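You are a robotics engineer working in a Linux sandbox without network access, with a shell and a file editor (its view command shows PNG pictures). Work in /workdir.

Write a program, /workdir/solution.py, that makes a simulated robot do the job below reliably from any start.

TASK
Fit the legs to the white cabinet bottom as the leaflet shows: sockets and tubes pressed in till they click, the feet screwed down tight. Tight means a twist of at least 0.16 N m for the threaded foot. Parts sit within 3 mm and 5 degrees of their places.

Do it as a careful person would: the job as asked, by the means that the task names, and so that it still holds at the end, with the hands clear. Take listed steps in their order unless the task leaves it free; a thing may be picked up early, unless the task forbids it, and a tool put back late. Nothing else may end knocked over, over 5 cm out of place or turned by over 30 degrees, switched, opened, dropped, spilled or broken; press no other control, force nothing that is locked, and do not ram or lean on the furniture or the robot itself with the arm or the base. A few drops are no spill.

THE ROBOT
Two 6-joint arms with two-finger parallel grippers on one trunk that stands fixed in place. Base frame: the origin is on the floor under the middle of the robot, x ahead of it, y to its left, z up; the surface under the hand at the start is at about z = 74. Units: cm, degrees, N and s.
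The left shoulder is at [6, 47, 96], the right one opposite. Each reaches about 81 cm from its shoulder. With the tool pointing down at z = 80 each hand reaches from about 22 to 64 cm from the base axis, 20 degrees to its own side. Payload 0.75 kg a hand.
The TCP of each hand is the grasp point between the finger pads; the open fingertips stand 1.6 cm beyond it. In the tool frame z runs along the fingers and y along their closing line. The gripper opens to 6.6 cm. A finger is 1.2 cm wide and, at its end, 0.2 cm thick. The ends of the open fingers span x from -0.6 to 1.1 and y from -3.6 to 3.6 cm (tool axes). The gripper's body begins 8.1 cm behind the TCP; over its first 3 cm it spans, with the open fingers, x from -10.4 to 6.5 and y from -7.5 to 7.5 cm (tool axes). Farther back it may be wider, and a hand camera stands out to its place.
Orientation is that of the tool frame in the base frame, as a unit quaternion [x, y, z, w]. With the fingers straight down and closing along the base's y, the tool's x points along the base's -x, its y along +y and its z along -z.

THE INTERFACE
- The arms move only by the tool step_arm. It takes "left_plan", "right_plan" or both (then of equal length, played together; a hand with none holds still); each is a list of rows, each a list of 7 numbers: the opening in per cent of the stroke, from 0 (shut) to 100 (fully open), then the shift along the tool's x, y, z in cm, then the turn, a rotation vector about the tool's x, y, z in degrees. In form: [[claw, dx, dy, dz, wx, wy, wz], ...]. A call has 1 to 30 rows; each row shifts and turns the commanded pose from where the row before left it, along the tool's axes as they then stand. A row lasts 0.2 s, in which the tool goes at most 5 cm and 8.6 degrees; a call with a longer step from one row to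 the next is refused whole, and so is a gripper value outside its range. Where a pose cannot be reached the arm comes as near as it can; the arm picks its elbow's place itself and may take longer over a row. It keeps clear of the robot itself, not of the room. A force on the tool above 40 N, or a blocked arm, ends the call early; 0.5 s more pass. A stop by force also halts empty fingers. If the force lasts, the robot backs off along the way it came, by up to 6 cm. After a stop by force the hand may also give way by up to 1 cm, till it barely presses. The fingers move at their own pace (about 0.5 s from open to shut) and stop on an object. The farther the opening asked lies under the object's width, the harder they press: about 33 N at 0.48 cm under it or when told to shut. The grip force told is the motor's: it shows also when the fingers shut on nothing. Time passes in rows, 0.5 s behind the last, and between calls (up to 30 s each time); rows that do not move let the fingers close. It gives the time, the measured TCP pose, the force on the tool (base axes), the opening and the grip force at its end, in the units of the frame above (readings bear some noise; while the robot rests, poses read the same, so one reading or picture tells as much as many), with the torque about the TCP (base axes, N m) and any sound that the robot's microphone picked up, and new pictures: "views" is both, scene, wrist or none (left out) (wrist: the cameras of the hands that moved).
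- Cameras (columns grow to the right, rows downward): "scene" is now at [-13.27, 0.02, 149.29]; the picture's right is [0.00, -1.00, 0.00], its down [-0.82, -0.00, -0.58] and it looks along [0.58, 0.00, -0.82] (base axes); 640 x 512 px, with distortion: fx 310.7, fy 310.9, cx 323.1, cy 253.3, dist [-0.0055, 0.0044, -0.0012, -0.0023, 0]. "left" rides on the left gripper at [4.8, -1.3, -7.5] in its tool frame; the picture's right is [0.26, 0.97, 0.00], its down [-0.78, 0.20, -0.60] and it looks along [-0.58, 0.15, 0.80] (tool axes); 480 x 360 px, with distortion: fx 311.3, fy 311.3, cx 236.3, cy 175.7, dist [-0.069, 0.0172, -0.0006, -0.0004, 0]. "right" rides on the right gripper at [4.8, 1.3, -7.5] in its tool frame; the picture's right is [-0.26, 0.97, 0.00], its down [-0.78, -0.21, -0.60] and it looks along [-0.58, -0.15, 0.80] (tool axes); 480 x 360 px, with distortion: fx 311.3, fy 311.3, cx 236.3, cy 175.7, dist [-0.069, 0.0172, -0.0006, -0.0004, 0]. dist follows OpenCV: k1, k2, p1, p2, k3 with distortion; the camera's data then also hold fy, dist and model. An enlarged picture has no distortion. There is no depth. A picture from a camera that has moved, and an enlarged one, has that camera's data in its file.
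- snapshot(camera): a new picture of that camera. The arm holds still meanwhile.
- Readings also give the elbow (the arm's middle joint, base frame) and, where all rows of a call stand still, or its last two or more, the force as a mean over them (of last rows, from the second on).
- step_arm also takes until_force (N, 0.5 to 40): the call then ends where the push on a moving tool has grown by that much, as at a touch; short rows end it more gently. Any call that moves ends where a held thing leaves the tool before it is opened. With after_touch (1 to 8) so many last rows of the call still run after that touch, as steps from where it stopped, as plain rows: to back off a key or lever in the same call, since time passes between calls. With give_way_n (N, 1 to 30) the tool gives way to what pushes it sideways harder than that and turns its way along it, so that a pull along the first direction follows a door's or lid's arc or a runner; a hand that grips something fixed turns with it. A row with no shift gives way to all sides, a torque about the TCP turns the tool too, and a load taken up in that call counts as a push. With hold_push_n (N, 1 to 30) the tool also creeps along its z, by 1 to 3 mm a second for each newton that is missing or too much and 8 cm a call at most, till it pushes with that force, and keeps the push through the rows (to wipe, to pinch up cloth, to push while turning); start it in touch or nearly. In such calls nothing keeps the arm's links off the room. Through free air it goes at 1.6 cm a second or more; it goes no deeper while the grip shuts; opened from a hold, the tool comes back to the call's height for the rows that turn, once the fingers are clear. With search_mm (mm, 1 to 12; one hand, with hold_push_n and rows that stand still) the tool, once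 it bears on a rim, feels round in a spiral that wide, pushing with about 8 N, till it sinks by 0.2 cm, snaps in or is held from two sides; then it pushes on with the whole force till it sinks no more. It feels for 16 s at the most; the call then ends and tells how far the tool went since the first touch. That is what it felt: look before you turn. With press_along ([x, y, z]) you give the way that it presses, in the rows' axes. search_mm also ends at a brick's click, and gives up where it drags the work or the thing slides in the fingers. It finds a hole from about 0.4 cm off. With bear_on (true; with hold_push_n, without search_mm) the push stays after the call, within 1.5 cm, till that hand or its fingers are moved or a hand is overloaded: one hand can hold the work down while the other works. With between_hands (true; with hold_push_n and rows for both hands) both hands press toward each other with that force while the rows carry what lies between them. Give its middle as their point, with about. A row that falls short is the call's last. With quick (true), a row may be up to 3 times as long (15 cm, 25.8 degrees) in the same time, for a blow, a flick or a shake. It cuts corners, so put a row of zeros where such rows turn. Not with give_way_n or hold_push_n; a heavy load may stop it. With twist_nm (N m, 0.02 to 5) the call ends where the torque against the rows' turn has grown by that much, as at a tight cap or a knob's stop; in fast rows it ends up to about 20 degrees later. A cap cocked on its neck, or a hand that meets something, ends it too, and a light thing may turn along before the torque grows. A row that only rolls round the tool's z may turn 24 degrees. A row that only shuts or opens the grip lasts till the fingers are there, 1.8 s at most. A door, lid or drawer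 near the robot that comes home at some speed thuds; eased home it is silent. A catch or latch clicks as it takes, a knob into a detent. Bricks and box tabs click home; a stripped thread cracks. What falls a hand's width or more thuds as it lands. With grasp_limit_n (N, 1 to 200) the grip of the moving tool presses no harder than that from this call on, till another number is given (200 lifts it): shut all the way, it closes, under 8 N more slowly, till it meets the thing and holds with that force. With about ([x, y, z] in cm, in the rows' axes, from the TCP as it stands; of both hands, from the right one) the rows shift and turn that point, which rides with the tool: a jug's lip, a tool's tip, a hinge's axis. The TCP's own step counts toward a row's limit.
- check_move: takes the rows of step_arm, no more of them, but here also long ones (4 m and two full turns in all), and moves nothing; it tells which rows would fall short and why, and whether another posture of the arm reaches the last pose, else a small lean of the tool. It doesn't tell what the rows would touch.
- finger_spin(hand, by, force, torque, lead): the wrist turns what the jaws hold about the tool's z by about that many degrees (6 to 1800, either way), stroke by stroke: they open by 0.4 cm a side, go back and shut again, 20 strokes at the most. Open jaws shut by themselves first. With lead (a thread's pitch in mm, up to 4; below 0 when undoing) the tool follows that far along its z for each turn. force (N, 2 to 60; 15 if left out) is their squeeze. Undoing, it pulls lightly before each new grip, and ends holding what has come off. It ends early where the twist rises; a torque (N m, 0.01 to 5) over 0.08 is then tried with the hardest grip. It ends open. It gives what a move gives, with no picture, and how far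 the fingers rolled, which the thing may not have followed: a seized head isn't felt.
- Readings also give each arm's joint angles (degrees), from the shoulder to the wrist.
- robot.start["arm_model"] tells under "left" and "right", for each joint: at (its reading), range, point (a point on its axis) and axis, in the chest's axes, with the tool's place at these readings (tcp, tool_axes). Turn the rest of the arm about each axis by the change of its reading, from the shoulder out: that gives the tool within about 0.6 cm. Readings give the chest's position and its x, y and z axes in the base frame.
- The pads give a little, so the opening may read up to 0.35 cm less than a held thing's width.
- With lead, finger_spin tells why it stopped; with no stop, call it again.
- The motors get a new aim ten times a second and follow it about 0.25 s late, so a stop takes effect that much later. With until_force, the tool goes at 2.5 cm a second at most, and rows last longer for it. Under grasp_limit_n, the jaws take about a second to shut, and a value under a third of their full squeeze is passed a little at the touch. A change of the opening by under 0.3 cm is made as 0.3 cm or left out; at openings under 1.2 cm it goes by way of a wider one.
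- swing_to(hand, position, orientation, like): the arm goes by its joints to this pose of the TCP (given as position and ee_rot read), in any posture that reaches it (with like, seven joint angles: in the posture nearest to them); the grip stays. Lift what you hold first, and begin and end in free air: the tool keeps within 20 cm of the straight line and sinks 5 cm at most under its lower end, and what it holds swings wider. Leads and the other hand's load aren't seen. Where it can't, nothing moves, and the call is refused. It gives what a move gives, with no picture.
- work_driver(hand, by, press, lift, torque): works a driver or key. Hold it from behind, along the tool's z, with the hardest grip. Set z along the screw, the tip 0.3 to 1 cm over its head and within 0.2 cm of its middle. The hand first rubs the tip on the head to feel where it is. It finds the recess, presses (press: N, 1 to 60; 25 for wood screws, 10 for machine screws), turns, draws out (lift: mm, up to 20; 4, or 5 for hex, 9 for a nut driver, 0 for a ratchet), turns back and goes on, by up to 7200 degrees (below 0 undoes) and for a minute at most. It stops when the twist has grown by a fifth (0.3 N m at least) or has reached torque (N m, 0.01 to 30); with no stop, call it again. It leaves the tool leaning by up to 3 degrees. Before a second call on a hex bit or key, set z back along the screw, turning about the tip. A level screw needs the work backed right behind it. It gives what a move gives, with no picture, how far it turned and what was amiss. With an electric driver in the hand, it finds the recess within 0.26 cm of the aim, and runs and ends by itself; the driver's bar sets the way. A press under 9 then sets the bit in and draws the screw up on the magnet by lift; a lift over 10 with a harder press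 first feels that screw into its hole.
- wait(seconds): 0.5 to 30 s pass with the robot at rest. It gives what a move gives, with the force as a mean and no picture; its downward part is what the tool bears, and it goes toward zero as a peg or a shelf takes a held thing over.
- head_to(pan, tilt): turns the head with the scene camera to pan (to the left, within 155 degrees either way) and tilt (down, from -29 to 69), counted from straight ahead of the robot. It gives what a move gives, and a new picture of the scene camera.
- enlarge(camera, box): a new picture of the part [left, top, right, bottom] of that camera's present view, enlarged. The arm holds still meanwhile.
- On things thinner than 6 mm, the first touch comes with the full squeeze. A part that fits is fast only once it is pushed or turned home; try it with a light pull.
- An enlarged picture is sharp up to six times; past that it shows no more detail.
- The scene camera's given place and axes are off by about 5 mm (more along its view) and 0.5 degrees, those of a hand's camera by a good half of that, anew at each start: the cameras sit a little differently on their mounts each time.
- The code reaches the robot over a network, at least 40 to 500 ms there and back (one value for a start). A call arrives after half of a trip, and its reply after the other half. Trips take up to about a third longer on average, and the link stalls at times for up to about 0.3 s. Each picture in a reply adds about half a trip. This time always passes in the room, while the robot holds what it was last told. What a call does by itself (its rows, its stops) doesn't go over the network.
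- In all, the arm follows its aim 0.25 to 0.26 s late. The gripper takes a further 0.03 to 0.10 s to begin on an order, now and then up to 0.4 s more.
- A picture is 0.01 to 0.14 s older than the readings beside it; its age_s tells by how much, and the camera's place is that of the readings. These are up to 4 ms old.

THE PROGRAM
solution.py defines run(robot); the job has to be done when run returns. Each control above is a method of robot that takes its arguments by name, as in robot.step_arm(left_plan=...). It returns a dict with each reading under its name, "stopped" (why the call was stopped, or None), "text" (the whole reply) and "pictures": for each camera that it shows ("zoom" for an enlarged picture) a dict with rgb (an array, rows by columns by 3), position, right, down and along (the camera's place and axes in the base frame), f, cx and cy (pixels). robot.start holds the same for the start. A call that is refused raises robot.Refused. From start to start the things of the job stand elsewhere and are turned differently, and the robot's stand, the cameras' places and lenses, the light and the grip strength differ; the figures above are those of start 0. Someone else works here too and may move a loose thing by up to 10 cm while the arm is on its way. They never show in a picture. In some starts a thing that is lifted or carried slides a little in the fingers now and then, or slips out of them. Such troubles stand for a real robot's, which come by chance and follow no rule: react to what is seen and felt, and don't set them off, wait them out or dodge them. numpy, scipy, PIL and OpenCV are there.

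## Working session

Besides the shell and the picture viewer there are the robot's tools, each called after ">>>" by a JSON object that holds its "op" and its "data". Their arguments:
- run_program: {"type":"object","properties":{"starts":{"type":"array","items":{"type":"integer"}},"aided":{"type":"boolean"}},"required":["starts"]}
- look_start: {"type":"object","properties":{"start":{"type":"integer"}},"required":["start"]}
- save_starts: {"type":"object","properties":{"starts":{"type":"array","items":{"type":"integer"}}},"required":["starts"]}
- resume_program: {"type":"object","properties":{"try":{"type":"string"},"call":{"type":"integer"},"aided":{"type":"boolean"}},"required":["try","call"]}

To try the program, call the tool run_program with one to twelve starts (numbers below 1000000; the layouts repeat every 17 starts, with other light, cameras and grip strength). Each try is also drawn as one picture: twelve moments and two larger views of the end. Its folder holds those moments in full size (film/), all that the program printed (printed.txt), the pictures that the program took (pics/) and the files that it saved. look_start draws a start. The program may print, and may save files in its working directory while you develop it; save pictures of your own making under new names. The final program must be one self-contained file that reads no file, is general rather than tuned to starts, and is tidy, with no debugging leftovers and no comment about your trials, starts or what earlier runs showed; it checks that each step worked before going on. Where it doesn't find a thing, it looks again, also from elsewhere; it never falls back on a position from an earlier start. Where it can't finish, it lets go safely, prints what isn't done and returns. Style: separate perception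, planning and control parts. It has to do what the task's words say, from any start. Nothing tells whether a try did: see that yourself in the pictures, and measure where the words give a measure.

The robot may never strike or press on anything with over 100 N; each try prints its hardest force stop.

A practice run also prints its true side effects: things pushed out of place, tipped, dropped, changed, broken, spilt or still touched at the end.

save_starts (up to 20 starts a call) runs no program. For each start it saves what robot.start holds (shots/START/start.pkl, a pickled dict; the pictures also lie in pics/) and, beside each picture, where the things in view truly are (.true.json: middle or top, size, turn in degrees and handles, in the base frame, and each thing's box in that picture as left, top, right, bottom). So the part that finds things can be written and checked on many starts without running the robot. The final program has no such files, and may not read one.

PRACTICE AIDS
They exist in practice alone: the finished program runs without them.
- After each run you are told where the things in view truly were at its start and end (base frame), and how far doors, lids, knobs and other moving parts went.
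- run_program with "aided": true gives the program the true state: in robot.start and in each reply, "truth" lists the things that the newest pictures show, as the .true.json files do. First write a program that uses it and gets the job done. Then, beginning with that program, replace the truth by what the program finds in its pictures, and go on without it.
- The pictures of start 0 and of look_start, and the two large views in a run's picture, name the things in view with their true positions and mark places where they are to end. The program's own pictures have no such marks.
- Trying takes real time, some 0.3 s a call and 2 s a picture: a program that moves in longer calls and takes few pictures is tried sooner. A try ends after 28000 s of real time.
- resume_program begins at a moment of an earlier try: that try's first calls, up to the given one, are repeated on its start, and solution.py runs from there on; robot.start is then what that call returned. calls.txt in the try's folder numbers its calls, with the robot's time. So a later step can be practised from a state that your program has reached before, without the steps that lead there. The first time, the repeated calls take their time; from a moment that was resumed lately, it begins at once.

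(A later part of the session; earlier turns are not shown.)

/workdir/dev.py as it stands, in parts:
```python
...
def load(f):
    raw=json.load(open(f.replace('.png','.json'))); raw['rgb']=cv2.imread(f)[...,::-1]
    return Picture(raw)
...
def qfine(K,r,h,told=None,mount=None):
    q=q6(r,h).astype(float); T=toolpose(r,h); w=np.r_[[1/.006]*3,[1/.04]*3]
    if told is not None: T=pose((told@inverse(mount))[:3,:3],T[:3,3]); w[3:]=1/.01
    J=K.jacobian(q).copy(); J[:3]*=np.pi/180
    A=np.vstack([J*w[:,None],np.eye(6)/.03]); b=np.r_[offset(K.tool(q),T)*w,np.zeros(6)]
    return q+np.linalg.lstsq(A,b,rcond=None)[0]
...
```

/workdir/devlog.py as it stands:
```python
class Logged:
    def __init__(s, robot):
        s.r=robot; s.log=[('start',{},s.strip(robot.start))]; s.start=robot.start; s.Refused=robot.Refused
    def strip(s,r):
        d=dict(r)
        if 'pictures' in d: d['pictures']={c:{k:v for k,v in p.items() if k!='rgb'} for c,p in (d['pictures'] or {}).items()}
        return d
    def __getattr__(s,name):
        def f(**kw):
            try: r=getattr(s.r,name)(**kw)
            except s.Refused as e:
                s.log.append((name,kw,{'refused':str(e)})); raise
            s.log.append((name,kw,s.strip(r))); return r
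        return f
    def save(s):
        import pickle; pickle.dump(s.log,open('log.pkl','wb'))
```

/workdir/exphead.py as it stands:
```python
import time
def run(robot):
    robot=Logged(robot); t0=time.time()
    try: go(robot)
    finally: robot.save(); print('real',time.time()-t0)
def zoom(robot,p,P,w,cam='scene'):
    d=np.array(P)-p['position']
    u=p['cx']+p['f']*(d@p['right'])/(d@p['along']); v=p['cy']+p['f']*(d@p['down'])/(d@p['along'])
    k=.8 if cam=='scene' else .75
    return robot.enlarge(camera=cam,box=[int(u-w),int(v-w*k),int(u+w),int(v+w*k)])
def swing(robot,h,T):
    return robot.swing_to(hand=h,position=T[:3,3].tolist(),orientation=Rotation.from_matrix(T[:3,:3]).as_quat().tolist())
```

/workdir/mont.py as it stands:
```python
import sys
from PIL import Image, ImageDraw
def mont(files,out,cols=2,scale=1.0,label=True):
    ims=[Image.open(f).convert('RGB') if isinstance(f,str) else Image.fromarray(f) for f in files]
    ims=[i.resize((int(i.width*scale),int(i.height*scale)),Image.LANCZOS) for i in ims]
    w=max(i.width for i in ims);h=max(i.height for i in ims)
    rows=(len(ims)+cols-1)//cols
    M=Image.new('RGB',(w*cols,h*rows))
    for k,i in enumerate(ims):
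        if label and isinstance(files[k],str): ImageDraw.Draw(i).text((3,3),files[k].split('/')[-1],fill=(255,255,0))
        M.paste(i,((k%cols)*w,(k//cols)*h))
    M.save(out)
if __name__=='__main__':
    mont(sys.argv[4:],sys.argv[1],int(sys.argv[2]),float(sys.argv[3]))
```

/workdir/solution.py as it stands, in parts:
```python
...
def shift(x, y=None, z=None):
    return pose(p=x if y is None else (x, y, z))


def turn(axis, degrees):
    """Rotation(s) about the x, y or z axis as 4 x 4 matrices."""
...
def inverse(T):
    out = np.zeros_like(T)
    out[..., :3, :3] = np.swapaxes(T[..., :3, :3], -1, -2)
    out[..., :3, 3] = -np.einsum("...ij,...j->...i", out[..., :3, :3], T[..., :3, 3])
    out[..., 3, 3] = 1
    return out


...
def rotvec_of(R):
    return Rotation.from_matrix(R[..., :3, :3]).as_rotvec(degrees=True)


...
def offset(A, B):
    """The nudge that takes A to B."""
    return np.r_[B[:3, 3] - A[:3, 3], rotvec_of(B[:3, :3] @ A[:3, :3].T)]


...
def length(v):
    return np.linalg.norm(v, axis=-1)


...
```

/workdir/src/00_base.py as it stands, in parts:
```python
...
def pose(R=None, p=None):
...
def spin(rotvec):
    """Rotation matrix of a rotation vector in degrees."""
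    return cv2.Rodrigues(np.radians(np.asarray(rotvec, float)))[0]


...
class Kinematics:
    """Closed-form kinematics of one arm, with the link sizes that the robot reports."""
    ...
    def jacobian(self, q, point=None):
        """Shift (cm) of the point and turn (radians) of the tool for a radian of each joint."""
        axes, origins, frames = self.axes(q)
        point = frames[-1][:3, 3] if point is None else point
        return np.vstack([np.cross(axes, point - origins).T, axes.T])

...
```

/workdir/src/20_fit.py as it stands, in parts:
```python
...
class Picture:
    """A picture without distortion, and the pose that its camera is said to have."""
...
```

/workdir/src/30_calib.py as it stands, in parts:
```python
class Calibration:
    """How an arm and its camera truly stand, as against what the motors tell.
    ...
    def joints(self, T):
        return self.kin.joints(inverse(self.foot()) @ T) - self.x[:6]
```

```bash
cd /workdir && cat dims2.py cal1.py fr1.py; cat shots/0/pics/000_scene.true.json | head -c 5000
```

```text
from dev import *
V=pickle.load(open('V.pkl','rb'))
def socket(d):
    H,ro,ri,t,c,rib,ribx=d
    lines=outline(3.5-c,2.3-c,t)+[((-3.5+c,y,t-c),(3.5-c,y,t-c)) for y in(-2.3,2.3)]+[((x,-2.3+c,t-c),(x,2.3-c,t-c)) for x in(-3.5,3.5)]
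    lines+=[((-3.5+c,y,c),(3.5-c,y,c)) for y in(-2.3,2.3)]+[((x,-2.3+c,c),(x,2.3-c,c)) for x in(-3.5,3.5)]
    lines+=[((s*ro,y,rib),(s*ribx,y,t)) for s in(1,-1) for y in (-.1,.1)]
    return Shape([Block.box((-3.5+c,3.5-c),(-2.3+c,2.3-c),(0,t)),Block.box((-3.5,3.5),(-2.3,2.3),(min(c,t-c)-.001,max(c,t-c))),Round(ro,t,H,ri,t)]+[Round(.45,-1.2,0,at=(x,0)) for x in(-2.6,2.6)],lines,[(0,0,H,ro),(0,0,H,ri),(0,0,t,ro),(0,0,t,ri)],[(0,0,ro,t,H)]+[(x,0,.45,-1.1,0) for x in(-2.6,2.6)])
def tube(d):
    ro,ri,rc,c0,c1,re,ch=d
    return Shape([Round(ro,ch,8,ri,.4),Round(re,0,ch),Round(rc,c0,c1)],[],[(0,0,8,ro),(0,0,8,ri),(0,0,c0,rc),(0,0,c1,rc),(0,0,0,re),(0,0,ch,ro)],[(0,0,ro,ch,c0),(0,0,ro,c1,8)])
def foot(d):
    H,r,rt,ch,rs=d
    return Shape([Round(r,0,H-ch),Round(rt,0,H),Round(rs,-1.6,0)],[],[(0,0,H,rt),(0,0,H-ch,r),(0,0,0,r),(0,0,-1.6,rs)],[(0,0,r,0,H-ch),(0,0,rs,-1.6,0)])
p=load('runs/003_start0/pics/010_zoom.png');V.append((p,nudge(p.told,np.array([-0.38,-0.45,0,0.23,0.32,0]))))
p=load('runs/003_start0/pics/011_zoom.png');V.append((p,nudge(p.told,np.array([-0.38,-0.45,0,0.23,0.32,0]))))
S0=shift(50.5,25.9,76.7)@turn('z',-90)
S1=shift(49.6,17.8,75.8)@turn('z',26)@turn('x',31)@shift(0,0,-.75);S1b=shift(49.6,17.8,75.8)@turn('z',26)@turn('x',-31)@shift(0,0,-.75)
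S2=[shift(50.4,44.4,76.6)@turn('z',-75)@turn('y',a)@shift(0,0,-.75) for a in(15,-15)]
jobs=[(socket,[2.7,2.1,1.87,.4,.1,1.5,3.3],[((0,1,8),[S0]),((2,8),[S1,S1b]),((4,8),S2)]),
(tube,[1.72,1.42,1.9,2.5,2.75,1.55,.2],[((3,8),[shift(59.5,26.5,74.9)]),((5,9),[shift(52,-16,75.8)@turn('z',3)@turn('y',92)@shift(0,0,-4)]),((6,10),[shift(59.4,-24.8,74.9)])]),
(foot,[1.45,2.4,2.28,.12,1.2],[((7,10),[shift(46.9,-42.9,75.6)]),((10,),[shift(41.9,-24.8,76.7)])])]
ims=[]
for make,d,items in jobs:
    d=np.array(d,float); st=[None]*len(items)
    def mk(sh,vs,T): return [Sight(V[v][0],sh,(lambda x,v=v,k=k:inverse(nudge(V[v][1],np.r_[x[6+3*k:9+3*k],0,0,0]))@nudge(T,x)),spacing=4) for k,v in enumerate(vs)]
    for it in range(4):
        for i,(vs,Ts) in enumerate(items):
            db=[.2]*3+[2]*3+[.08]*3*len(vs)
            if st[i] is None: st[i]=max(((fit_edges(mk(make(d),vs,T),db,reaches=(16,10,5,3,2)),T) for T in Ts),key=lambda a:a[0].score)
            else: st[i]=(fit_edges(mk(make(d),vs,st[i][1]),db,st[i][0].x,reaches=(4,2)),st[i][1])
        for k in range(len(d)):
            def sc(v):
                e=d.copy();e[k]=v;sh=make(e)
                return np.concatenate([s.support(f.x) for (vs,_),(f,T) in zip(items,st) for s in mk(sh,vs,T)]).mean()
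            c=d[k]+np.array([-.12,-.08,-.04,-.02,0,.02,.04,.08,.12])/(1+it*.5); c=c[c>.03]; d[k]=c[np.argmax([sc(v) for v in c])]
        print(make.__name__,d.round(3),[round(f.score,2) for f,T in st])
    for (vs,_),(f,T) in zip(items,st):
        print(f.x); s=mk(make(d),vs,T)[0]; ims.append(draw(s.picture,[s],f.x,1,.6)[:360,:480])
mont(ims,'v/a.png',3)
from dev import *
PANEL=slab(14,12,1.8,[(x,y,.49) for x in (-11.6,-6.4,6.4,11.6) for y in (-7.8,7.8)])
SB=slab(10,13,2.7,[(x,y,.5) for x in (-7.7,-2.5,2.5,7.7) for y in (-9,-.5)]+[(x,8.5,1.75) for x in (-4.5,4.5)])
FB=slab(10,13,2.7,[(x,y,1.4) for x in (-5.1,5.1) for y in (-9,-.5)]+[(x,8.5,1.75) for x in (-4.5,4.5)])
out={}
for run in sys.argv[1:]:
    L=pics_of(run); tr={t['name']:t for t in L[0][2]['truth']}
    names=('drilled cabinet bottom','socket board','foot board')
    Ts=[shift(*tr[n]['centre'][:2],tr[n]['foot_top_z'][1])@turn('z',tr[n]['yaw']) for n in names]
    Z=[load(r['pictures']['zoom']['file']) for n,k,r in L if n=='enlarge']
    def place(i,z): return lambda x: inverse(nudge(z.told,x[:6]))@nudge(Ts[i],np.r_[x[6+3*i:8+3*i],0,0,0,x[8+3*i]])
    S=[Sight(z,sh,place(i,z)) for i,(z,sh) in enumerate(zip(Z,(PANEL,SB,FB)))]
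    f=fit_edges(S,[.5]*6+[.02,.02,.05]+[.1,.1,.5]*2,reaches=(30,20,10,5,3,2)); print(run,f.x,f.score)
    mont([draw(z,[s],f.x) for z,s in zip(Z,S)],'v/a.png',2)
    Ts=[nudge(Ts[i],np.r_[f.x[6+3*i:8+3*i],0,0,0,f.x[8+3*i]]) for i in range(3)]
    ims=[];rows=[]
    for n,k,r in L[1:]:
        for h in ('left','right'):
            if h in r.get('pictures',{}):
                p=load(r['pictures'][h]['file'])
                S=[Sight(p,sh,(lambda x,T=T:inverse(nudge(p.told,x))@T),spacing=4) for sh,T in zip((PANEL,SB,FB),Ts)]
                best=None
                k=np.argmin([length((inverse(p.told)@T)[:2,3]) for T in Ts])
                for roll in (-4,0,4):
                    x=np.r_[0,0,0,p.told[:3,2]*roll]
                    d,m=S[k].slide(x,40,6)
                    x[3:]+=p.told[:3,:3]@np.degrees([d[1],-d[0],0])/p.focal[0]*.9
                    f=fit_edges(S,[1,1,1,4,4,4],x,reaches=(16,10,5,3,2))
                    if best is None or f.score>best.score: best=f
                f=best
                rows.append(dict(h=h,r=r,told=p.told,true=nudge(p.told,f.x),x=f.x,info=f.information,score=f.score))
                ims.append(draw(p,S,f.x))
    out[run]=(L[0][2],rows)
    mont(ims[::5],'v/b.png',4,.7)
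pickle.dump(out,open('cal1.pkl','wb'))
for r in rows[::2]: print(r['h'],q6(r['r'],r['h']),r['x'],round(r['score'],2))
from dev import *
from cal2 import gravity
rows=[]
for run in ('runs/008_start0','runs/008_start17','runs/008_start14'):
    L=pickle.load(open(run+'/log.pkl','rb')); st=L[0][2]
    K={h:Kinematics(st['arm_model'][h],np.array([0,0,96.])) for h in ('left','right')}
    cmd={};prev={}
    for n,kw,r in L[1:]:
        if 'refused' in r: continue
        if n=='swing_to': h=kw['hand']; cmd[h]=pose(Rotation.from_quat(kw['orientation']).as_matrix(),kw['position'])
        elif n=='step_arm':
            h='left' if 'left_plan' in kw else 'right'
            for row in kw[h+'_plan']: cmd[h]=cmd[h]@pose(spin(row[4:]),row[1:4])
        else: continue
        qc=K[h].joints(cmd[h]); q=q6(r,h)
        if h in prev: rows.append((run[-2:],h,n=='step_arm',qc,q,qc-prev[h][0],q-prev[h][1],gravity(K[h],q)))
        prev[h]=(qc,q)
from PIL import Image,ImageDraw
def scatter(d,ox,oy,x,y,cols,title,xr,yr):
    d.rectangle([ox,oy,ox+400,oy+300],outline='black'); d.text((ox+4,oy+4),f'{title} x{xr} y{yr}',fill='black')
    f=lambda a,b:(ox+(a-xr[0])/(xr[1]-xr[0])*400,oy+300-(b-yr[0])/(yr[1]-yr[0])*300)
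    d.line([f(xr[0],0),f(xr[1],0)],fill='gray'); d.line([f(0,yr[0]),f(0,yr[1])],fill='gray')
    for a,b,c in zip(x,y,cols):
        if np.isfinite(a+b):
            u,v=f(np.clip(a,*xr),np.clip(b,*yr)); d.ellipse([u-2,v-2,u+2,v+2],fill=c)
im=Image.new('RGB',(1200,900),'white');d=ImageDraw.Draw(im)
S=[r for r in rows if r[2]]
for j in range(6):
    scatter(d,j%3*400,j//3*300,[r[6][j] for r in S],[(r[3]-r[4])[j] for r in S],['red' if r[1]=='left' else 'blue' for r in S],f'j{j+1} cmd-q vs dq',(-5,5),(-4,2) if j<3 else (-1.5,1.5))
for k,j in enumerate((1,2,4)):
    scatter(d,k*400,600,[r[7][j] for r in rows],[(r[3]-r[4])[j] for r in rows],[('red' if r[6][j]>.3 else 'blue' if r[6][j]<-.3 else 'lightgray') if r[2] else ('orange' if r[6][j]>0 else 'cyan') for r in rows],f'j{j+1} cmd-q vs gravity',(0,(11,5,1)[k]) if k<2 else (-1,1),(-4,2) if j<3 else (-1.5,1.5))
im.save('v/a.png')
def feats(q):
    a=np.radians(q); tool=np.sin(a[1]+a[2])*np.cos(a[4])+np.cos(a[1]+a[2])*np.sin(a[4])*np.cos(a[3])
    return np.array([1,np.sin(a[1]+.196),np.sin(a[1]+a[2]),tool])
for j in range(6):
  for sg in (1,-1):
    rr=[r for r in rows if r[6][j]*sg>.8 and np.isfinite(r[3]).all() and r[4][2]>45]
    A=np.array([feats(r[4]) for r in rr])[:,:4 if j in(1,2,4) else 1];b=np.array([(r[3]-r[4])[j] for r in rr])
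    if j==2: A[:,1]=0
    if j==4: A[:,1:3]=0
    x=least_squares(lambda x:np.r_[A@x-b,x*.01],np.zeros(A.shape[1]),loss='soft_l1',f_scale=.1).x
    print(j+1,sg,len(rr),x,'sd',(1.48*np.median(np.abs(A@x-b))).round(2))
{"time_s": 0.0, "things": [{"name": "drilled cabinet bottom", "centre": [51.0, 0.0, 74.9], "size": [28.0, 24.0, 1.8], "yaw": -90.0, "tilt": 0, "foot_top_z": [74.0, 75.8], "box": [275, 191, 371, 252]}, {"name": "leg socket", "centre": [50.4, 44.4, 76.6], "size": [7.0, 4.6, 3.9], "yaw": -75.0, "tilt": 15, "foot_top_z": [73.7, 79.5], "box": [170, 208, 192, 228]}, {"name": "leg socket", "centre": [50.5, 25.9, 77.4], "size": [7.0, 4.6, 3.9], "yaw": -90.0, "tilt": 0, "foot_top_z": [75.5, 79.4], "box": [227, 207, 252, 222]}, {"name": "leg socket", "centre": [63.3, 44.5, 76.0], "size": [7.0, 4.6, 3.9], "yaw": -16.0, "tilt": 0, "foot_top_z": [74.0, 77.9], "box": [180, 181, 202, 200]}, {"name": "leg socket", "centre": [49.6, 17.8, 75.8], "size": [7.0, 4.6, 3.9], "yaw": 26.0, "tilt": 31, "foot_top_z": [73.0, 78.7], "box": [257, 210, 276, 234]}, {"name": "leg tube", "centre": [59.5, 35.5, 78.9], "size": [3.8, 3.8, 8.0], "yaw": -90.0, "tilt": 0, "foot_top_z": [74.9, 82.9], "box": [203, 178, 220, 200]}, {"name": "leg tube", "centre": [59.4, -24.8, 78.9], "size": [3.8, 3.8, 8.0], "yaw": -88.0, "tilt": 0, "foot_top_z": [74.9, 82.9], "box": [394, 178, 410, 201]}, {"name": "leg tube", "centre": [59.5, 26.5, 78.9], "size": [3.8, 3.8, 8.0], "yaw": -90.0, "tilt": 0, "foot_top_z": [74.9, 82.9], "box": [232, 178, 248, 200]}, {"name": "leg tube", "centre": [52.0, -16.0, 75.8], "size": [3.8, 3.8, 8.0], "yaw": 93.0, "tilt": 92, "foot_top_z": [73.3, 78.3], "box": [367, 203, 382, 229]}, {"name": "threaded foot", "centre": [50.4, -24.5, 76.6], "size": [4.9, 4.9, 3.0], "yaw": -88.0, "tilt":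 0, "foot_top_z": [75.1, 78.2], "box": [395, 208, 412, 224]}, {"name": "threaded foot", "centre": [46.9, -42.9, 75.5], "size": [4.9, 4.9, 3.0], "yaw": 140.0, "tilt": 0, "foot_top_z": [74.0, 77.0], "box": [455, 220, 474, 234]}, {"name": "threaded foot", "centre": [41.9, -24.8, 76.6], "size": [4.9, 4.9, 3.0], "yaw": -88.0, "tilt": 0, "foot_top_z": [75.1, 78.2], "box": [399, 230, 418, 246]}, {"name": "threaded foot", "centre": [55.4, -42.3, 75.5], "size": [4.9, 4.9, 3.0], "yaw": 112.0, "tilt": 0, "foot_top_z": [74.0, 77.0], "box": [447, 199, 464, 214]}, {"name": "foot board", "centre": [51.1, -29.6, 75.3], "size": [20.0, 26.0, 2.7], "yaw": -88.0, "tilt": 0, "foot_top_z": [74.0, 76.7], "box": [380, 186, 462, 256]}, {"name": "socket board", "centre": [51.0, 31.0, 75.3], "size": [20.0, 26.0, 2.7], "yaw": -90.0, "tilt": 0, "foot_top_z": [74.0, 76.7], "box": [180, 187, 260, 255]}]}
```

View /workdir/start0/pics/000_scene.png

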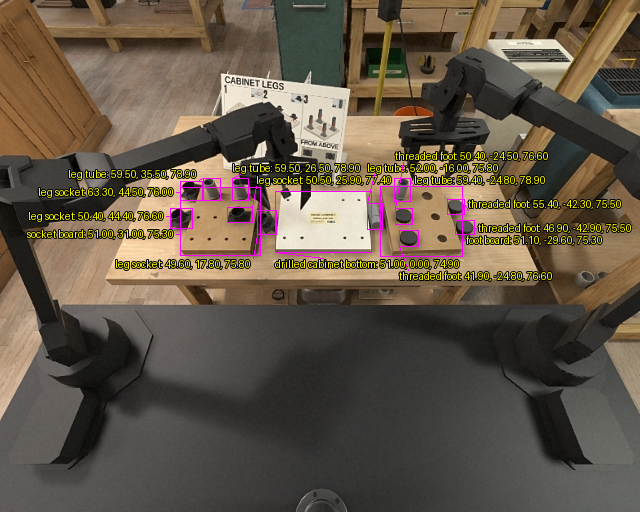

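```bash
cd /workdir && cat > st1.py <<'EOF'
from dev import *
rows=[]
for run in ('runs/008_start0','runs/008_start17','runs/008_start14'):
    L=pickle.load(open(run+'/log.pkl','rb')); st=L[0][2]
    K={h:Kinematics(st['arm_model'][h],np.array([0,0,96.])) for h in ('left','right')}
    cmd={}
    for n,kw,r in L[1:]:
        if 'refused' in r: continue
        if n=='swing_to': h=kw['hand']; cmd[h]=pose(Rotation.from_quat(kw['orientation']).as_matrix(),kw['position'])
        elif n=='step_arm':
            h='left' if 'left_plan' in kw else 'right'
            for row in kw[h+'_plan']: cmd[h]=cmd[h]@pose(spin(row[4:]),row[1:4])
        else: continue
        qc=K[h].joints(cmd[h]); q=qfine(K[h],r,h)
        J=K[h].jacobian(q).copy(); J[:3]/=100
        tau=J.T@np.r_[r[h+'_force'],r[h+'_wrist_torque']]
        if np.isfinite(qc).all() and q[2]>40: rows.append((qc-q,tau,q))
print(L[3][2]['text'])
from PIL import Image,ImageDraw
def scatter(d,ox,oy,x,y,title):
    xr=np.percentile(x,[1,99]).round(2);yr=np.percentile(y,[1,99]).round(2)
    d.rectangle([ox,oy,ox+400,oy+300],outline='black'); d.text((ox+4,oy+4),f'{title} x{xr} y{yr}',fill='black')
    f=lambda a,b:(ox+(a-xr[0])/(xr[1]-xr[0])*400,oy+300-(b-yr[0])/(yr[1]-yr[0])*300)
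    d.line([f(xr[0],0),f(xr[1],0)],fill='gray'); d.line([f(0,yr[0]),f(0,yr[1])],fill='gray')
    for a,b in zip(x,y):
        u,v=f(np.clip(a,*xr),np.clip(b,*yr)); d.ellipse([u-2,v-2,u+2,v+2],fill='red')
im=Image.new('RGB',(1200,600),'white');d=ImageDraw.Draw(im)
E=np.array([r[0] for r in rows]);T=np.array([r[1] for r in rows]);Q=np.array([r[2] for r in rows])
def feats(q):
    a=np.radians(q); tool=np.sin(a[1]+a[2])*np.cos(a[4])+np.cos(a[1]+a[2])*np.sin(a[4])*np.cos(a[3])
    return np.array([1,np.sin(a[1]+.196),np.sin(a[1]+a[2]),tool])
F=np.array([feats(q) for q in Q])
for j in range(6):
    scatter(d,j%3*400,j//3*300,E[:,j],T[:,j],f'j{j+1} tau vs lag')
    A=np.c_[np.radians(E[:,j]),F]
    x=least_squares(lambda x:A@x-T[:,j],np.zeros(5),loss='soft_l1',f_scale=.1).x
    print(j+1,x,np.std(A@x-T[:,j]).round(3))
im.save('v/a.png')
EOF
python3 st1.py
```

```text
time: 7.3
left_position: [15.07, 72.13, 104.31]
left_ee_rot: [0.0, 1.0, -0.012, -0.004]
left_force: [1.8, 6.9, 2.7]
left_wrist_torque: [-0.17, 0.1, 0.0]
left_finger_gap: 6.6
left_finger_force: 0.1
left_joint angles: [-70.1, -16.2, 0.0, 110.4, -0.1, 87.3, -70.1]
left_elbow: [5.08, 44.51, 126.5]
right_position: [15.16, -72.27, 104.31]
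right_ee_rot: [0.0, 1.0, 0.009, -0.003]
right_force: [4.2, -8.2, 1.7]
right_wrist_torque: [-0.31, -0.08, -0.05]
right_finger_gap: 6.6
right_finger_force: 0.0
right_joint angles: [-70.1, -16.2, 0.0, 110.3, 0.0, 87.0, -70.1]
right_elbow: [5.09, -44.5, 126.49]
chest position: [-0.01, 0.0, 96.01]
chest axes: [[1.0, 0.0, 0.0], [0.0, 1.0, 0.0], [0.0, 0.0, 1.0]]
head pan, tilt: [0.1, 48.0]
1 [-15.83  -0.53  -0.02   0.64  -0.19] 0.786
2 [27.61  1.39  0.91 -0.8   0.45] 0.887
3 [-323.46   -0.49   -0.37   -1.53   -0.25] 1.498
4 [10.71  0.4  -0.02 -0.36 -0.09] 0.253
5 [228.76  -3.11  -0.01   2.76   0.88] 1.809
6 [-2.29 -0.09  0.01  0.08  0.02] 0.038
```

View /workdir/v/a.png

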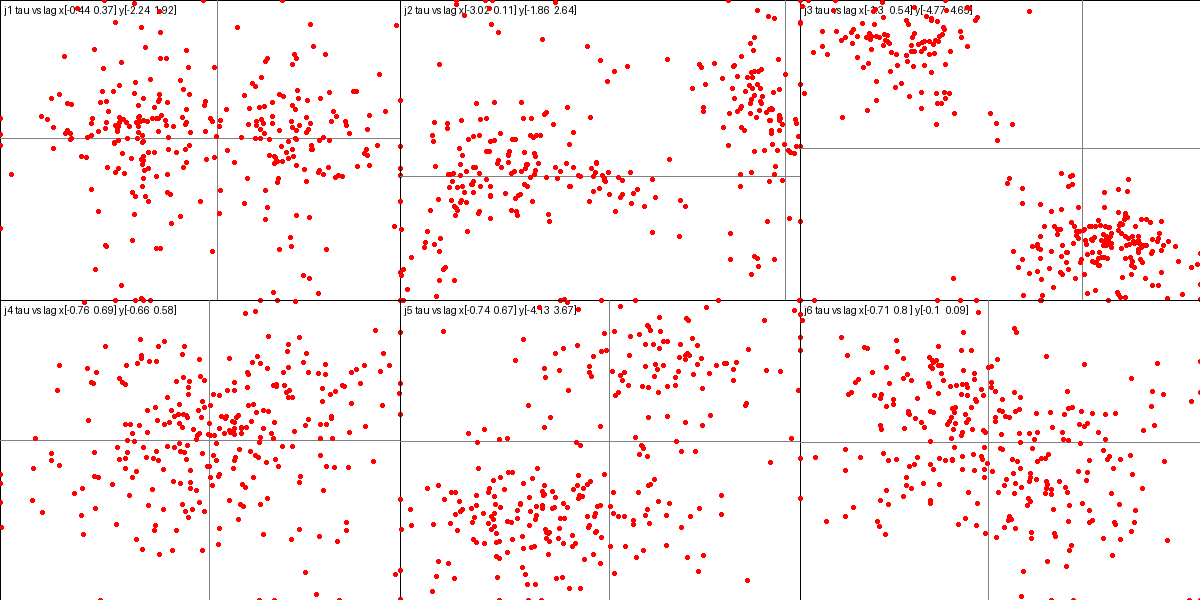

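```bash
cd /workdir && cat > src/50_arm.py <<'EOF'

# ======================================================================================
# Control: one arm
# ======================================================================================

STROKE = 6.6


def lag(q, way):
    """How far the motors' aim stands from joints that have come to rest moving that way (-1 to 1)."""
    a = np.radians(q)
    upper, fore = np.sin(a[1] + 0.196), np.sin(a[1] + a[2])
    hand = fore * np.cos(a[4]) + np.cos(a[1] + a[2]) * np.sin(a[4]) * np.cos(a[3])
    rising = np.array([0.16, -0.43 * upper, 0.11, 0.23, 0.23 - 0.22 * hand, 0.28])
    falling = np.array([-0.17, -0.27 - 1.54 * upper - 1.33 * fore - 0.29 * hand, -0.82, -0.18,
                        -0.25 - 0.13 * hand, -0.21])
    return (rising + falling) / 2 + way * (rising - falling) / 2


class Arm:
    """One arm. `q` is what its joints read, `aim` is what its motors have been told."""

    def __init__(self, robot, name):
        self.robot, self.name = robot, name
        start = robot.start
        self.kin = Kinematics(start["arm_model"][name], np.array(start["chest position"]))
        self.note(start)
        self.cal = Calibration(self.kin, inverse(self.told) @ Picture(start["pictures"][name]).told)
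        self.aim = self.q + lag(self.q, 0)
        self.opening = STROKE

    def note(self, reply):
        def read(key):
            return np.array(reply[f"{self.name}_{key}"], float)

        self.told = pose(Rotation.from_quat(read("ee_rot")).as_matrix(), read("position"))
        self.force, self.torque, self.gap = read("force"), read("wrist_torque"), float(read("finger_gap"))
        coarse = read("joint angles")[[0, 1, 3, 4, 5, 6]]
        slopes = self.kin.jacobian(coarse) * np.r_[[np.pi / 180] * 3, [1] * 3][:, None]
        weights = 1 / np.r_[[0.01] * 3, [0.04] * 3]
        self.q = coarse + np.linalg.lstsq(np.vstack([slopes * weights[:, None], np.eye(6) / 0.03]),
                                          np.r_[offset(self.kin.tool(coarse), self.told) * weights, np.zeros(6)],
                                          rcond=None)[0]
        return reply

    @property
    def tool(self):
        return self.cal.tool(self.q)

    def send(self, aims, opening=None, **options):
        """Plays these aims, one a row."""
        self.opening = self.opening if opening is None else opening
        claw = float(np.clip(100 * self.opening / STROKE, 0, 100))
        poses = self.kin.tool(np.vstack([self.aim, aims]))
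        steps = inverse(poses[:-1]) @ poses[1:]
        rows = [[claw, *step[:3, 3].tolist(), *rotvec_of(step).tolist()] for step in steps]
        reply = self.note(self.robot.step_arm(**{f"{self.name}_plan": rows}, **options))
        self.aim = np.array(aims[-1])
        return reply

    def swing(self, q):
        T = self.kin.tool(q)
        self.note(self.robot.swing_to(hand=self.name, position=T[:3, 3].tolist(),
                                      orientation=Rotation.from_matrix(T[:3, :3]).as_quat().tolist()))
        self.aim = np.array(q)
EOF
cat > build.py <<'EOF'
"""python3 build.py [experiment.py] : solution.py from src/ (plus logging and an experiment)"""
import glob,sys
parts=[open(f).read() for f in sorted(glob.glob('/workdir/src/[0-9]*.py'))]
text='\n\n\n'.join(p.strip('\n') for p in parts)+'\n'
if len(sys.argv)>1:
    text+='\n'+open('/workdir/devlog.py').read()+'\n'+open('/workdir/exphead.py').read()+'\n'+''.join(open(f).read()+'\n' for f in sys.argv[1:])
open('/workdir/solution.py','w').write(text)
EOF
cat >> exphead.py <<'EOF'

np.set_printoptions(precision=2,suppress=True,linewidth=200)
CAL0={'left':[0.4,-0.14,0.1,-1.32,-2.42,2.1,-0.78,-0.12,0.04,0.16,0.09,-0.14,-0.21,0,0.02,-0.06,-0.01],'right':[0.43,0.08,0.08,-1.51,-0.95,-1.36,-0.32,0.14,0.09,-0.13,-0.09,0.1,-0.01,0.08,-0.41,0.04,-0.01]}
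def down(p,yaw=0,tilt=0):
    return shift(*p)@turn('z',yaw)@turn('y',180-tilt)
EOF
mkdir -p exp; cat > exp/e10.py <<'EOF'
def go(robot):
    A=Arm(robot,'left'); A.cal.x=np.array(CAL0['left'])
    def servo(T,n=6):
        qt=A.cal.joints(T); way=np.sign(qt-A.q)
        k=int(max(length(A.kin.tool(A.aim)[:3,3]-A.kin.tool(qt)[:3,3])/1.5,np.abs(qt-A.aim).max()/4))+2
        A.send(np.linspace(A.aim,qt+lag(qt,way),k+1)[1:])
        for i in range(n):
            e=qt-A.q; print(i,'err',e,'cart',offset(A.tool,T),'lag',A.aim-A.q,'F',A.force)
            new=np.where(np.abs(e)>.03,np.sign(e),way)
            step=np.where(np.abs(e)>.03,e,0)+.7*(lag(qt,new)-lag(qt,way)); way=new
            A.send([A.aim+step])
        for i in range(3):
            A.note(robot.wait(seconds=2)); print('wait',qt-A.q)
    A.swing(A.cal.joints(down((43,9,90),-45)))
    servo(down((43,9,82),-45)); servo(down((43.3,9,82),-45)); servo(down((43.3,9.2,81),-45))
    # press on the panel with shut fingers
    A.send([A.aim],0); servo(down((47,9,77.8),-45),2)
    T=A.kin.tool(A.aim)
    for i in range(1,30):
        r=A.send([A.kin.joints(shift(0,0,-.25*i)@T)]*3)
        print(i,A.tool[:3,3],'lag',A.aim-A.q,'F',np.array(r['left_mean force']),A.torque,r['stopped'])
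        if r['stopped'] or length(A.force)>36: break
    print(r['text'])
    for k in range(i-1,-12,-2):
        r=A.send([A.kin.joints(shift(0,0,-.25*k)@T)]*3)
        print(k,A.tool[:3,3],'lag',A.aim-A.q,'F',np.array(r['left_mean force']),A.torque,r['stopped'])
EOF
python3 build.py exp/e10.py
```

```text
(no output)
```

>>> {"op": "run_program", "data": {"starts": [0], "aided": true}}

```text
start 0: the program ran to its end; ended at 107 s after 77 calls; force stops 0; side effects: none; picture: runs/010_start0/film.png
truly, at the start (base frame, cm): drilled cabinet bottom middle [51.0, 0.0, 74.9], turned -90.0 degrees; leg socket middle [50.4, 44.4, 76.6], turned -75.0 degrees; leg socket middle [50.5, 25.9, 77.4], turned -90.0 degrees; leg socket middle [63.3, 44.5, 76.0], turned -16.0 degrees; leg socket middle [49.6, 17.8, 75.8], turned 26.0 degrees; leg tube middle [59.5, 35.5, 78.9], turned -90.0 degrees; leg tube middle [59.4, -24.8, 78.9], turned -88.0 degrees; leg tube middle [59.5, 26.5, 78.9], turned -90.0 degrees; leg tube middle [52.0, -16.0, 75.8], turned 93.0 degrees; threaded foot middle [50.4, -24.5, 76.6], turned -88.0 degrees; threaded foot middle [46.9, -42.9, 75.5], turned 140.0 degrees; threaded foot middle [41.9, -24.8, 76.6], turned -88.0 degrees; threaded foot middle [55.4, -42.3, 75.5], turned 112.0 degrees; foot board middle [51.1, -29.6, 75.3], turned -88.0 degrees; socket board middle [51.0, 31.0, 75.3], turned -90.0 degrees
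truly, at the end (base frame, cm): drilled cabinet bottom middle [51.0, 0.0, 74.9], turned -90.0 degrees; leg socket middle [50.4, 44.4, 76.6], turned -75.0 degrees; leg socket middle [50.5, 25.9, 77.4], turned -90.0 degrees; leg socket middle [63.3, 44.5, 76.0], turned -16.0 degrees; leg socket middle [49.6, 17.8, 75.8], turned 26.0 degrees; leg tube middle [59.5, 35.5, 78.9], turned -90.0 degrees; leg tube middle [59.4, -24.8, 78.9], turned -88.0 degrees; leg tube middle [59.5, 26.5, 78.9], turned -90.0 degrees; leg tube middle [52.0, -16.0, 75.8], turned 93.0 degrees; threaded foot middle [50.4, -24.5, 76.6], turned -88.0 degrees; threaded foot middle [46.9, -42.9, 75.5], turned 140.0 degrees; threaded foot middle [41.9, -24.8, 76.6], turned -88.0 degrees; threaded foot middle [55.4, -42.3, 75.5], turned 112.0 degrees; socket board middle [51.0, 31.0, 75.3], turned -90.0 degrees; leaflet middle [80.4, 13.6, 87.3], turned -103.0 degrees; foot board middle [51.1, -29.6, 75.3], turned -88.0 degrees
, 1.3, 67.8, -4.8]
left_elbow: [26.89, 28.2, 108.0]
right_position: [35.66, -21.89, 107.36]
right_ee_rot: [-0.002, 1.0, -0.006, -0.003]
right_force: [-0.4, 0.6, -0.7]
right_mean force: [-0.05, 0.03, 0.05]
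right_wrist_torque: [-0.01, -0.02, 0.0]
right_finger_gap: 6.6
right_finger_force: 0.1
right_joint angles: [40.4, 6.2, 0.0, 79.6, -0.3, 94.8, 40.1]
right_elbow: [13.0, -41.09, 125.19]
left joints allow a turn about the tool's z of: [170.0, -180.0]
chest position: [-0.09, 0.01, 96.0]
chest axes: [[1.0, 0.0, 0.0008], [0.0, 1.0, -0.0002], [-0.0008, 0.0002, 1.0]]
head pan, tilt: [0.2, 54.8]
21 [47.85  8.09 77.47] lag [ 0.12  2.7   0.06  0.21 -1.25  0.04] F [-15.22  14.4   31.51] [0.22 0.2  0.  ] None
19 [47.84  8.09 77.47] lag [ 0.11  2.18  0.1   0.23 -0.8   0.05] F [-11.79  10.86  26.38] [ 0.03  0.   -0.01] None
17 [47.82  8.1  77.47] lag [ 0.11  1.65  0.14  0.22 -0.37  0.06] F [-7.17  6.67 21.59] [ 0.03 -0.01 -0.05] None
15 [47.82  8.1  77.49] lag [0.11 1.12 0.21 0.18 0.05 0.08] F [-7.86  7.24 15.51] [-0.06 -0.13 -0.02] None
13 [47.8   8.1  77.49] lag [0.11 0.59 0.26 0.16 0.44 0.09] F [-4.83  3.61 10.19] [-0.15 -0.27 -0.02] None
11 [47.73  8.16 77.5 ] lag [0.09 0.12 0.23 0.17 0.66 0.15] F [ 2.8  -2.27  8.37] [-0.05 -0.1   0.01] None
9 [47.55  8.31 77.5 ] lag [ 0.09 -0.32  0.1   0.17  0.6   0.16] F [ 4.12 -4.41  5.95] [-0.15 -0.19  0.03] None
7 [47.41  8.44 77.47] lag [ 0.08 -0.76 -0.07  0.19  0.7   0.17] F [ 8.49 -7.63  4.54] [-0.14 -0.21  0.01] None
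5 [47.12  8.73 77.44] lag [ 0.1  -1.22 -0.21  0.18  0.13  0.19] F [0.13 0.13 0.07] [-0.16 -0.14  0.03] None
3 [46.96  8.86 77.45] lag [ 0.09 -1.65 -0.34  0.18  0.11  0.2 ] F [ 2.53 -2.23 -1.59] [-0.13 -0.16 -0.04] None
1 [46.86  8.93 77.45] lag [ 0.08 -2.12 -0.41  0.14  0.23  0.22] F [-0.51  0.81 -1.97] [-0.12 -0.13 -0.03] None
-1 [46.75  9.04 77.5 ] lag [ 0.08 -2.5  -0.57  0.16  0.32  0.22] F [ 3.51 -3.08 -3.74] [-0.16 -0.15  0.01] None
-3 [46.59  9.19 77.56] lag [ 0.09 -2.83 -0.82  0.13  0.31  0.25] F [ 4.12 -3.17 -5.28] [-0.1  -0.12 -0.03] None
-5 [46.59  9.18 78.01] lag [ 0.09 -2.79 -0.99  0.13  0.46  0.26] F [ 4.79 -4.45 -5.74] [-0.16 -0.15 -0.01] None
-7 [46.58  9.19 78.59] lag [ 0.08 -2.71 -0.99  0.14  0.27  0.26] F [-0.3  -0.35 -5.42] [-0.11 -0.12  0.01] None
-9 [46.57  9.2  78.96] lag [ 0.08 -2.74 -1.17  0.14  0.42  0.27] F [ 1.35 -1.6  -5.3 ] [-0.16 -0.14  0.03] None
-11 [46.57  9.19 79.47] lag [ 0.08 -2.77 -1.1   0.12  0.28  0.29] F [-0.17  0.42 -5.63] [-0.16 -0.15 -0.02] None
real 111.63961887359619
```

```bash
cd /workdir && head -75 runs/010_start0/printed.txt
```

```text
0 err [-0.05 -0.12  0.37 -0.04 -0.4   0.14] cart [ 0.02  0.06 -0.07 -0.08 -0.13  0.18] lag [-0.22 -0.48  0.48  0.19 -0.64 -0.07] F [ 0.2 -1.6  4. ]
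1 err [ 0.04 -0.13 -0.54  0.06  0.49 -0.15] cart [ 0.07 -0.15  0.38 -0.17 -0.09 -0.17] lag [-0.18 -2.31 -0.06 -0.04 -0.15  0.13] F [  9.5 -10.2  -1.8]
2 err [ 0.05 -0.15 -0.42 -0.12  0.32  0.16] cart [ 0.1  -0.11  0.34 -0.1  -0.25  0.06] lag [ 0.11 -2.45 -1.13  0.13  0.51 -0.06] F [-0.1  1.5 -4.3]
3 err [-0.03 -0.14  0.55  0.16 -0.43 -0.04] cart [-0.1   0.06 -0.14 -0.11  0.09  0.05] lag [ 0.07 -2.6  -0.58  0.    0.08  0.25] F [-1.8  2.7 -4.9]
4 err [-0.05 -0.09  0.45 -0.05 -0.31  0.04] cart [-0.04  0.12 -0.14  0.07  0.01  0.07] lag [-0.2  -2.69  0.53  0.24 -0.57 -0.05] F [ 10.1 -11.   -2.9]
5 err [ 0.03 -0.04 -0.65 -0.08  0.62 -0.07] cart [ 0.1  -0.11  0.36 -0.   -0.1  -0.13] lag [-0.17 -2.73 -0.12 -0.12  0.05  0.22] F [ 11.9 -11.7  -3.3]
wait [-0.08  0.14 -0.02  0.25 -0.2  -0.07]
wait [-0.09  0.2   0.08  0.25 -0.19 -0.07]
wait [-0.1   0.32  0.14  0.26 -0.24 -0.08]
0 err [-0.02  0.48 -0.12 -0.13  0.07  0.25] cart [-0.01  0.1  -0.39  0.4   0.22  0.23] lag [-0.19  0.12 -0.94  0.1   0.31  0.04] F [-5.4  5.1  1.7]
1 err [-0.01 -0.21  0.04  0.18 -0.09 -0.1 ] cart [ 0.01 -0.08  0.18 -0.3  -0.07 -0.03] lag [-0.18 -0.09 -0.89 -0.01  0.22  0.28] F [-7.4  5.7  1.8]
2 err [ 0.05 -0.44  0.36 -0.13 -0.31 -0.19] cart [ 0.01 -0.02  0.23 -0.19 -0.36 -0.29] lag [-0.12 -2.23  0.12  0.15 -0.43 -0.25] F [ 4.9 -5.7 -1.3]
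3 err [ 0.06 -0.39 -0.15 -0.14  0.33  0.09] cart [ 0.04 -0.05  0.44 -0.05 -0.24 -0.02] lag [ 0.17 -2.62 -0.03 -0.28 -0.1  -0.16] F [ 11.  -10.9  -2.5]
4 err [ 0.03 -0.4  -0.06  0.14 -0.   -0.09] cart [ 0.04 -0.14  0.4  -0.42 -0.23 -0.06] lag [ 0.2  -3.02 -0.74 -0.14  0.24  0.1 ] F [-1.1  0.7 -6.3]
5 err [-0.01 -0.13  0.27 -0.14 -0.3   0.28] cart [ 0.03  0.04 -0.01 -0.02 -0.2   0.24] lag [ 0.17 -3.15 -0.47  0.01 -0.06  0.03] F [-0.3 -0.5 -5.2]
wait [-0.05  0.11  0.2   0.16 -0.16 -0.32]
wait [-0.04  0.19  0.16  0.16 -0.12 -0.28]
wait [-0.06  0.25  0.15  0.16 -0.12 -0.29]
0 err [ 0.09 -0.12  0.26 -0.27 -0.06  0.16] cart [-0.07  0.06 -0.02  0.23 -0.11 -0.04] lag [-0.08 -0.48  0.37 -0.04 -0.31 -0.05] F [ 1.5 -1.8  2.7]
1 err [ 0.1  -0.15  0.15  0.07 -0.06  0.02] cart [-0.1  -0.07  0.07 -0.09 -0.   -0.06] lag [ 0.26 -2.33  0.52 -0.26 -0.37  0.31] F [ 7.5 -7.  -2.2]
2 err [-0.14 -0.1  -0.16  0.07 -0.04 -0.22] cart [ 0.16 -0.01  0.17 -0.25 -0.17 -0.06] lag [ 0.12 -2.43  0.36  0.1  -0.41  0.07] F [ 8.9 -9.3 -1.9]
3 err [-0.11 -0.12 -0.14 -0.02  0.55 -0.13] cart [ 0.02  0.13  0.18  0.21  0.19 -0.04] lag [-0.22 -2.54 -0.43  0.08  0.14 -0.41] F [ 8.4 -8.1 -2.8]
4 err [-0.04 -0.09 -0.12  0.05 -0.45 -0.12] cart [ 0.19 -0.16  0.14 -0.5  -0.44 -0.06] lag [-0.26 -2.63 -0.55  0.14  0.02 -0.53] F [-0.6  0.7 -4.5]
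5 err [ 0.02 -0.06 -0.05 -0.04  0.14  0.48] cart [-0.01 -0.    0.08  0.04 -0.01  0.44] lag [-0.23 -2.69 -0.61  0.1  -0.18 -0.05] F [ 1.9 -1.1 -5. ]
wait [ 0.04  0.1  -0.12  0.26  0.26 -0.4 ]
wait [ 0.07  0.16 -0.04  0.26  0.07 -0.43]
wait [ 0.07  0.22 -0.01  0.27  0.07 -0.44]
0 err [ 0.12  0.36 -0.49 -0.32  0.2   0.05] cart [ 0.05 -0.06 -0.11  0.27 -0.15 -0.18] lag [-0.05 -0.04 -1.31 -0.09  0.44 -0.16] F [-12.8  10.9   1.3]
1 err [ 0.07 -0.55  0.94  0.16 -0.54  0.17] cart [-0.18 -0.01  0.08 -0.22 -0.01  0.15] lag [ 0.25 -0.59 -0.38 -0.21 -0.1   0.35] F [-12.6  12.5   1.4]
wait [-0.02 -0.23 -0.29  0.09  0.42 -0.14]
wait [-0.06 -0.13 -0.39  0.1   0.41 -0.15]
wait [-0.09 -0.04 -0.48  0.11  0.42 -0.11]
1 [46.91  8.98 77.5 ] lag [ 0.15 -2.22 -0.11  0.16 -0.11  0.24] F [ 8.41 -7.32 -2.24] [ 0.1   0.16 -0.01] None
2 [46.94  8.93 77.51] lag [ 0.14 -1.96 -0.1   0.14 -0.18  0.23] F [ 7.32 -6.11 -1.32] [ 0.16  0.14 -0.07] None
3 [46.96  8.91 77.44] lag [ 0.13 -1.69 -0.27  0.18 -0.06  0.21] F [10.55 -8.79  0.61] [0.13 0.2  0.  ] None
4 [46.97  8.89 77.43] lag [ 0.12 -1.44 -0.28  0.18 -0.19  0.2 ] F [ 6.86 -5.21  2.21] [0.15 0.22 0.01] None
5 [47.02  8.84 77.43] lag [ 0.12 -1.24 -0.19  0.17 -0.31  0.2 ] F [ 2.96 -1.67  3.09] [ 0.19  0.19 -0.01] None
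6 [47.05  8.8  77.44] lag [ 0.11 -0.85 -0.45  0.18 -0.12  0.19] F [ 7.82 -5.94  7.43] [ 0.24  0.25 -0.01] None
7 [47.05  8.8  77.44] lag [ 0.1  -0.62 -0.39  0.18 -0.4   0.18] F [ 5.65 -4.21  7.76] [0.22 0.32 0.  ] None
8 [47.06  8.79 77.44] lag [ 0.11 -0.38 -0.37  0.18 -0.62  0.17] F [ 3.72 -2.59 10.08] [0.33 0.33 0.  ] None
9 [47.15  8.68 77.45] lag [ 0.09 -0.09 -0.41  0.19 -0.4   0.16] F [ 2.25 -1.44 10.61] [ 0.28  0.27 -0.03] None
10 [47.16  8.68 77.46] lag [ 0.09  0.14 -0.36  0.2  -0.65  0.15] F [-1.9   2.32 12.99] [ 0.32  0.32 -0.02] None
11 [47.23  8.63 77.46] lag [ 0.09  0.38 -0.35  0.22 -0.67  0.14] F [-3.28  2.78 14.76] [ 0.32  0.31 -0.02] None
12 [47.3   8.57 77.46] lag [ 0.11  0.63 -0.31  0.19 -0.69  0.15] F [-1.41  1.97 16.5 ] [ 0.36  0.31 -0.02] None
13 [47.33  8.55 77.47] lag [ 0.1   0.88 -0.3   0.21 -0.86  0.14] F [-9.89  9.02 16.61] [ 0.36  0.34 -0.03] None
14 [47.4   8.47 77.47] lag [ 0.11  1.11 -0.27  0.17 -0.82  0.08] F [-9.34  8.23 18.17] [ 0.33  0.35 -0.01] None
15 [47.42  8.46 77.47] lag [ 0.11  1.33 -0.19  0.18 -1.09  0.07] F [-11.74  11.7   20.  ] [ 0.42  0.37 -0.01] None
16 [47.52  8.35 77.48] lag [ 0.08  1.6  -0.21  0.24 -0.89  0.1 ] F [-6.81  6.63 23.02] [ 0.42  0.37 -0.03] None
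17 [47.54  8.34 77.47] lag [ 0.1   1.86 -0.24  0.21 -1.05  0.06] F [-5.11  5.18 25.97] [ 0.45  0.45 -0.02] None
18 [47.65  8.25 77.49] lag [ 0.11  2.06 -0.12  0.2  -1.06  0.05] F [-13.49  12.28  25.64] [ 0.43  0.4  -0.01] None
19 [47.71  8.2  77.49] lag [ 0.11  2.22  0.07  0.21 -1.3   0.04] F [-17.84  16.54  26.46] [ 0.37  0.37 -0.05] None
20 [47.74  8.17 77.48] lag [ 0.11  2.46  0.09  0.19 -1.44  0.04] F [-13.67  12.47  29.35] [ 0.44  0.46 -0.01] None
21 [47.8   8.12 77.47] lag [ 0.12  2.72  0.03  0.19 -1.4   0.04] F [-12.59  12.09  31.08] [ 0.5   0.44 -0.02] None
22 [47.84  8.09 77.47] lag [ 0.12  2.98  0.01  0.22 -1.5   0.03] F [-11.71  11.3   32.74] [0.49 0.49 0.  ] None
time: 85.6
left_position: [48.01, 8.71, 77.48]
left_ee_rot: [0.392, 0.92, -0.015, 0.012]
left_force: [-12.1, 10.3, 33.3]
left_mean force: [-11.71, 11.3, 32.74]
left_wrist_torque: [0.49, 0.49, 0.0]
left_finger_gap: 0.0
left_finger_force: 25.6
left_joint angles: [42.0, 55.8, 0.0, 54.7, 1.3, 67.8, -4.8]
left_elbow: [26.89, 28.2, 108.0]
right_position: [35.66, -21.89, 107.36]
right_ee_rot: [-0.002, 1.0, -0.006, -0.003]
right_force: [-0.4, 0.6, -0.7]
right_mean force: [-0.05, 0.03, 0.05]
right_wrist_torque: [-0.01, -0.02, 0.0]
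right_finger_gap: 6.6
right_finger_force: 0.1
right_joint angles: [40.4, 6.2, 0.0, 79.6, -0.3, 94.8, 40.1]
right_elbow: [13.0, -41.09, 125.19]
left joints allow a turn about the tool's z of: [170.0, -180.0]
chest position: [-0.09, 0.01, 96.0]
```

```bash
cd /workdir && cat > exp/e11.py <<'EOF'
def go(robot):
    A=Arm(robot,'left'); A.cal.x=np.array(CAL0['left'])
    A.swing(A.cal.joints(down((43,9,90),-45)))
    T0=A.kin.tool(A.aim)
    def show(tag,r): print(tag,'lag',A.aim-A.q,'cart',offset(A.told,A.kin.tool(A.aim)),r['chest position'],r['time'])
    r=A.send([A.aim+[1,2,2,1,1,1]]); show('first',r)
    for i in range(4): show('same',A.send([A.aim]))
    for i in range(14): show('j3+',A.send([A.aim+[0,0,.12,0,0,0]]))
    for i in range(12): show('j1+',A.send([A.aim+[.04,0,0,0,0,0]]))
    for i in range(10): show('j2+',A.send([A.aim+[0,.06,0,0,0,0]]))
    for i in range(8): show('j456+',A.send([A.aim+[0,0,0,.1,.1,.1]]))
    for i in range(6): show('big',A.send([A.aim+[.5,.5,.5,.5,.5,.5]]))
    for i in range(6): show('big3',A.send([A.aim+[.5,.5,.5,.5,.5,.5]]*4))
EOF
python3 build.py exp/e11.py
```

```text
(no output)
```

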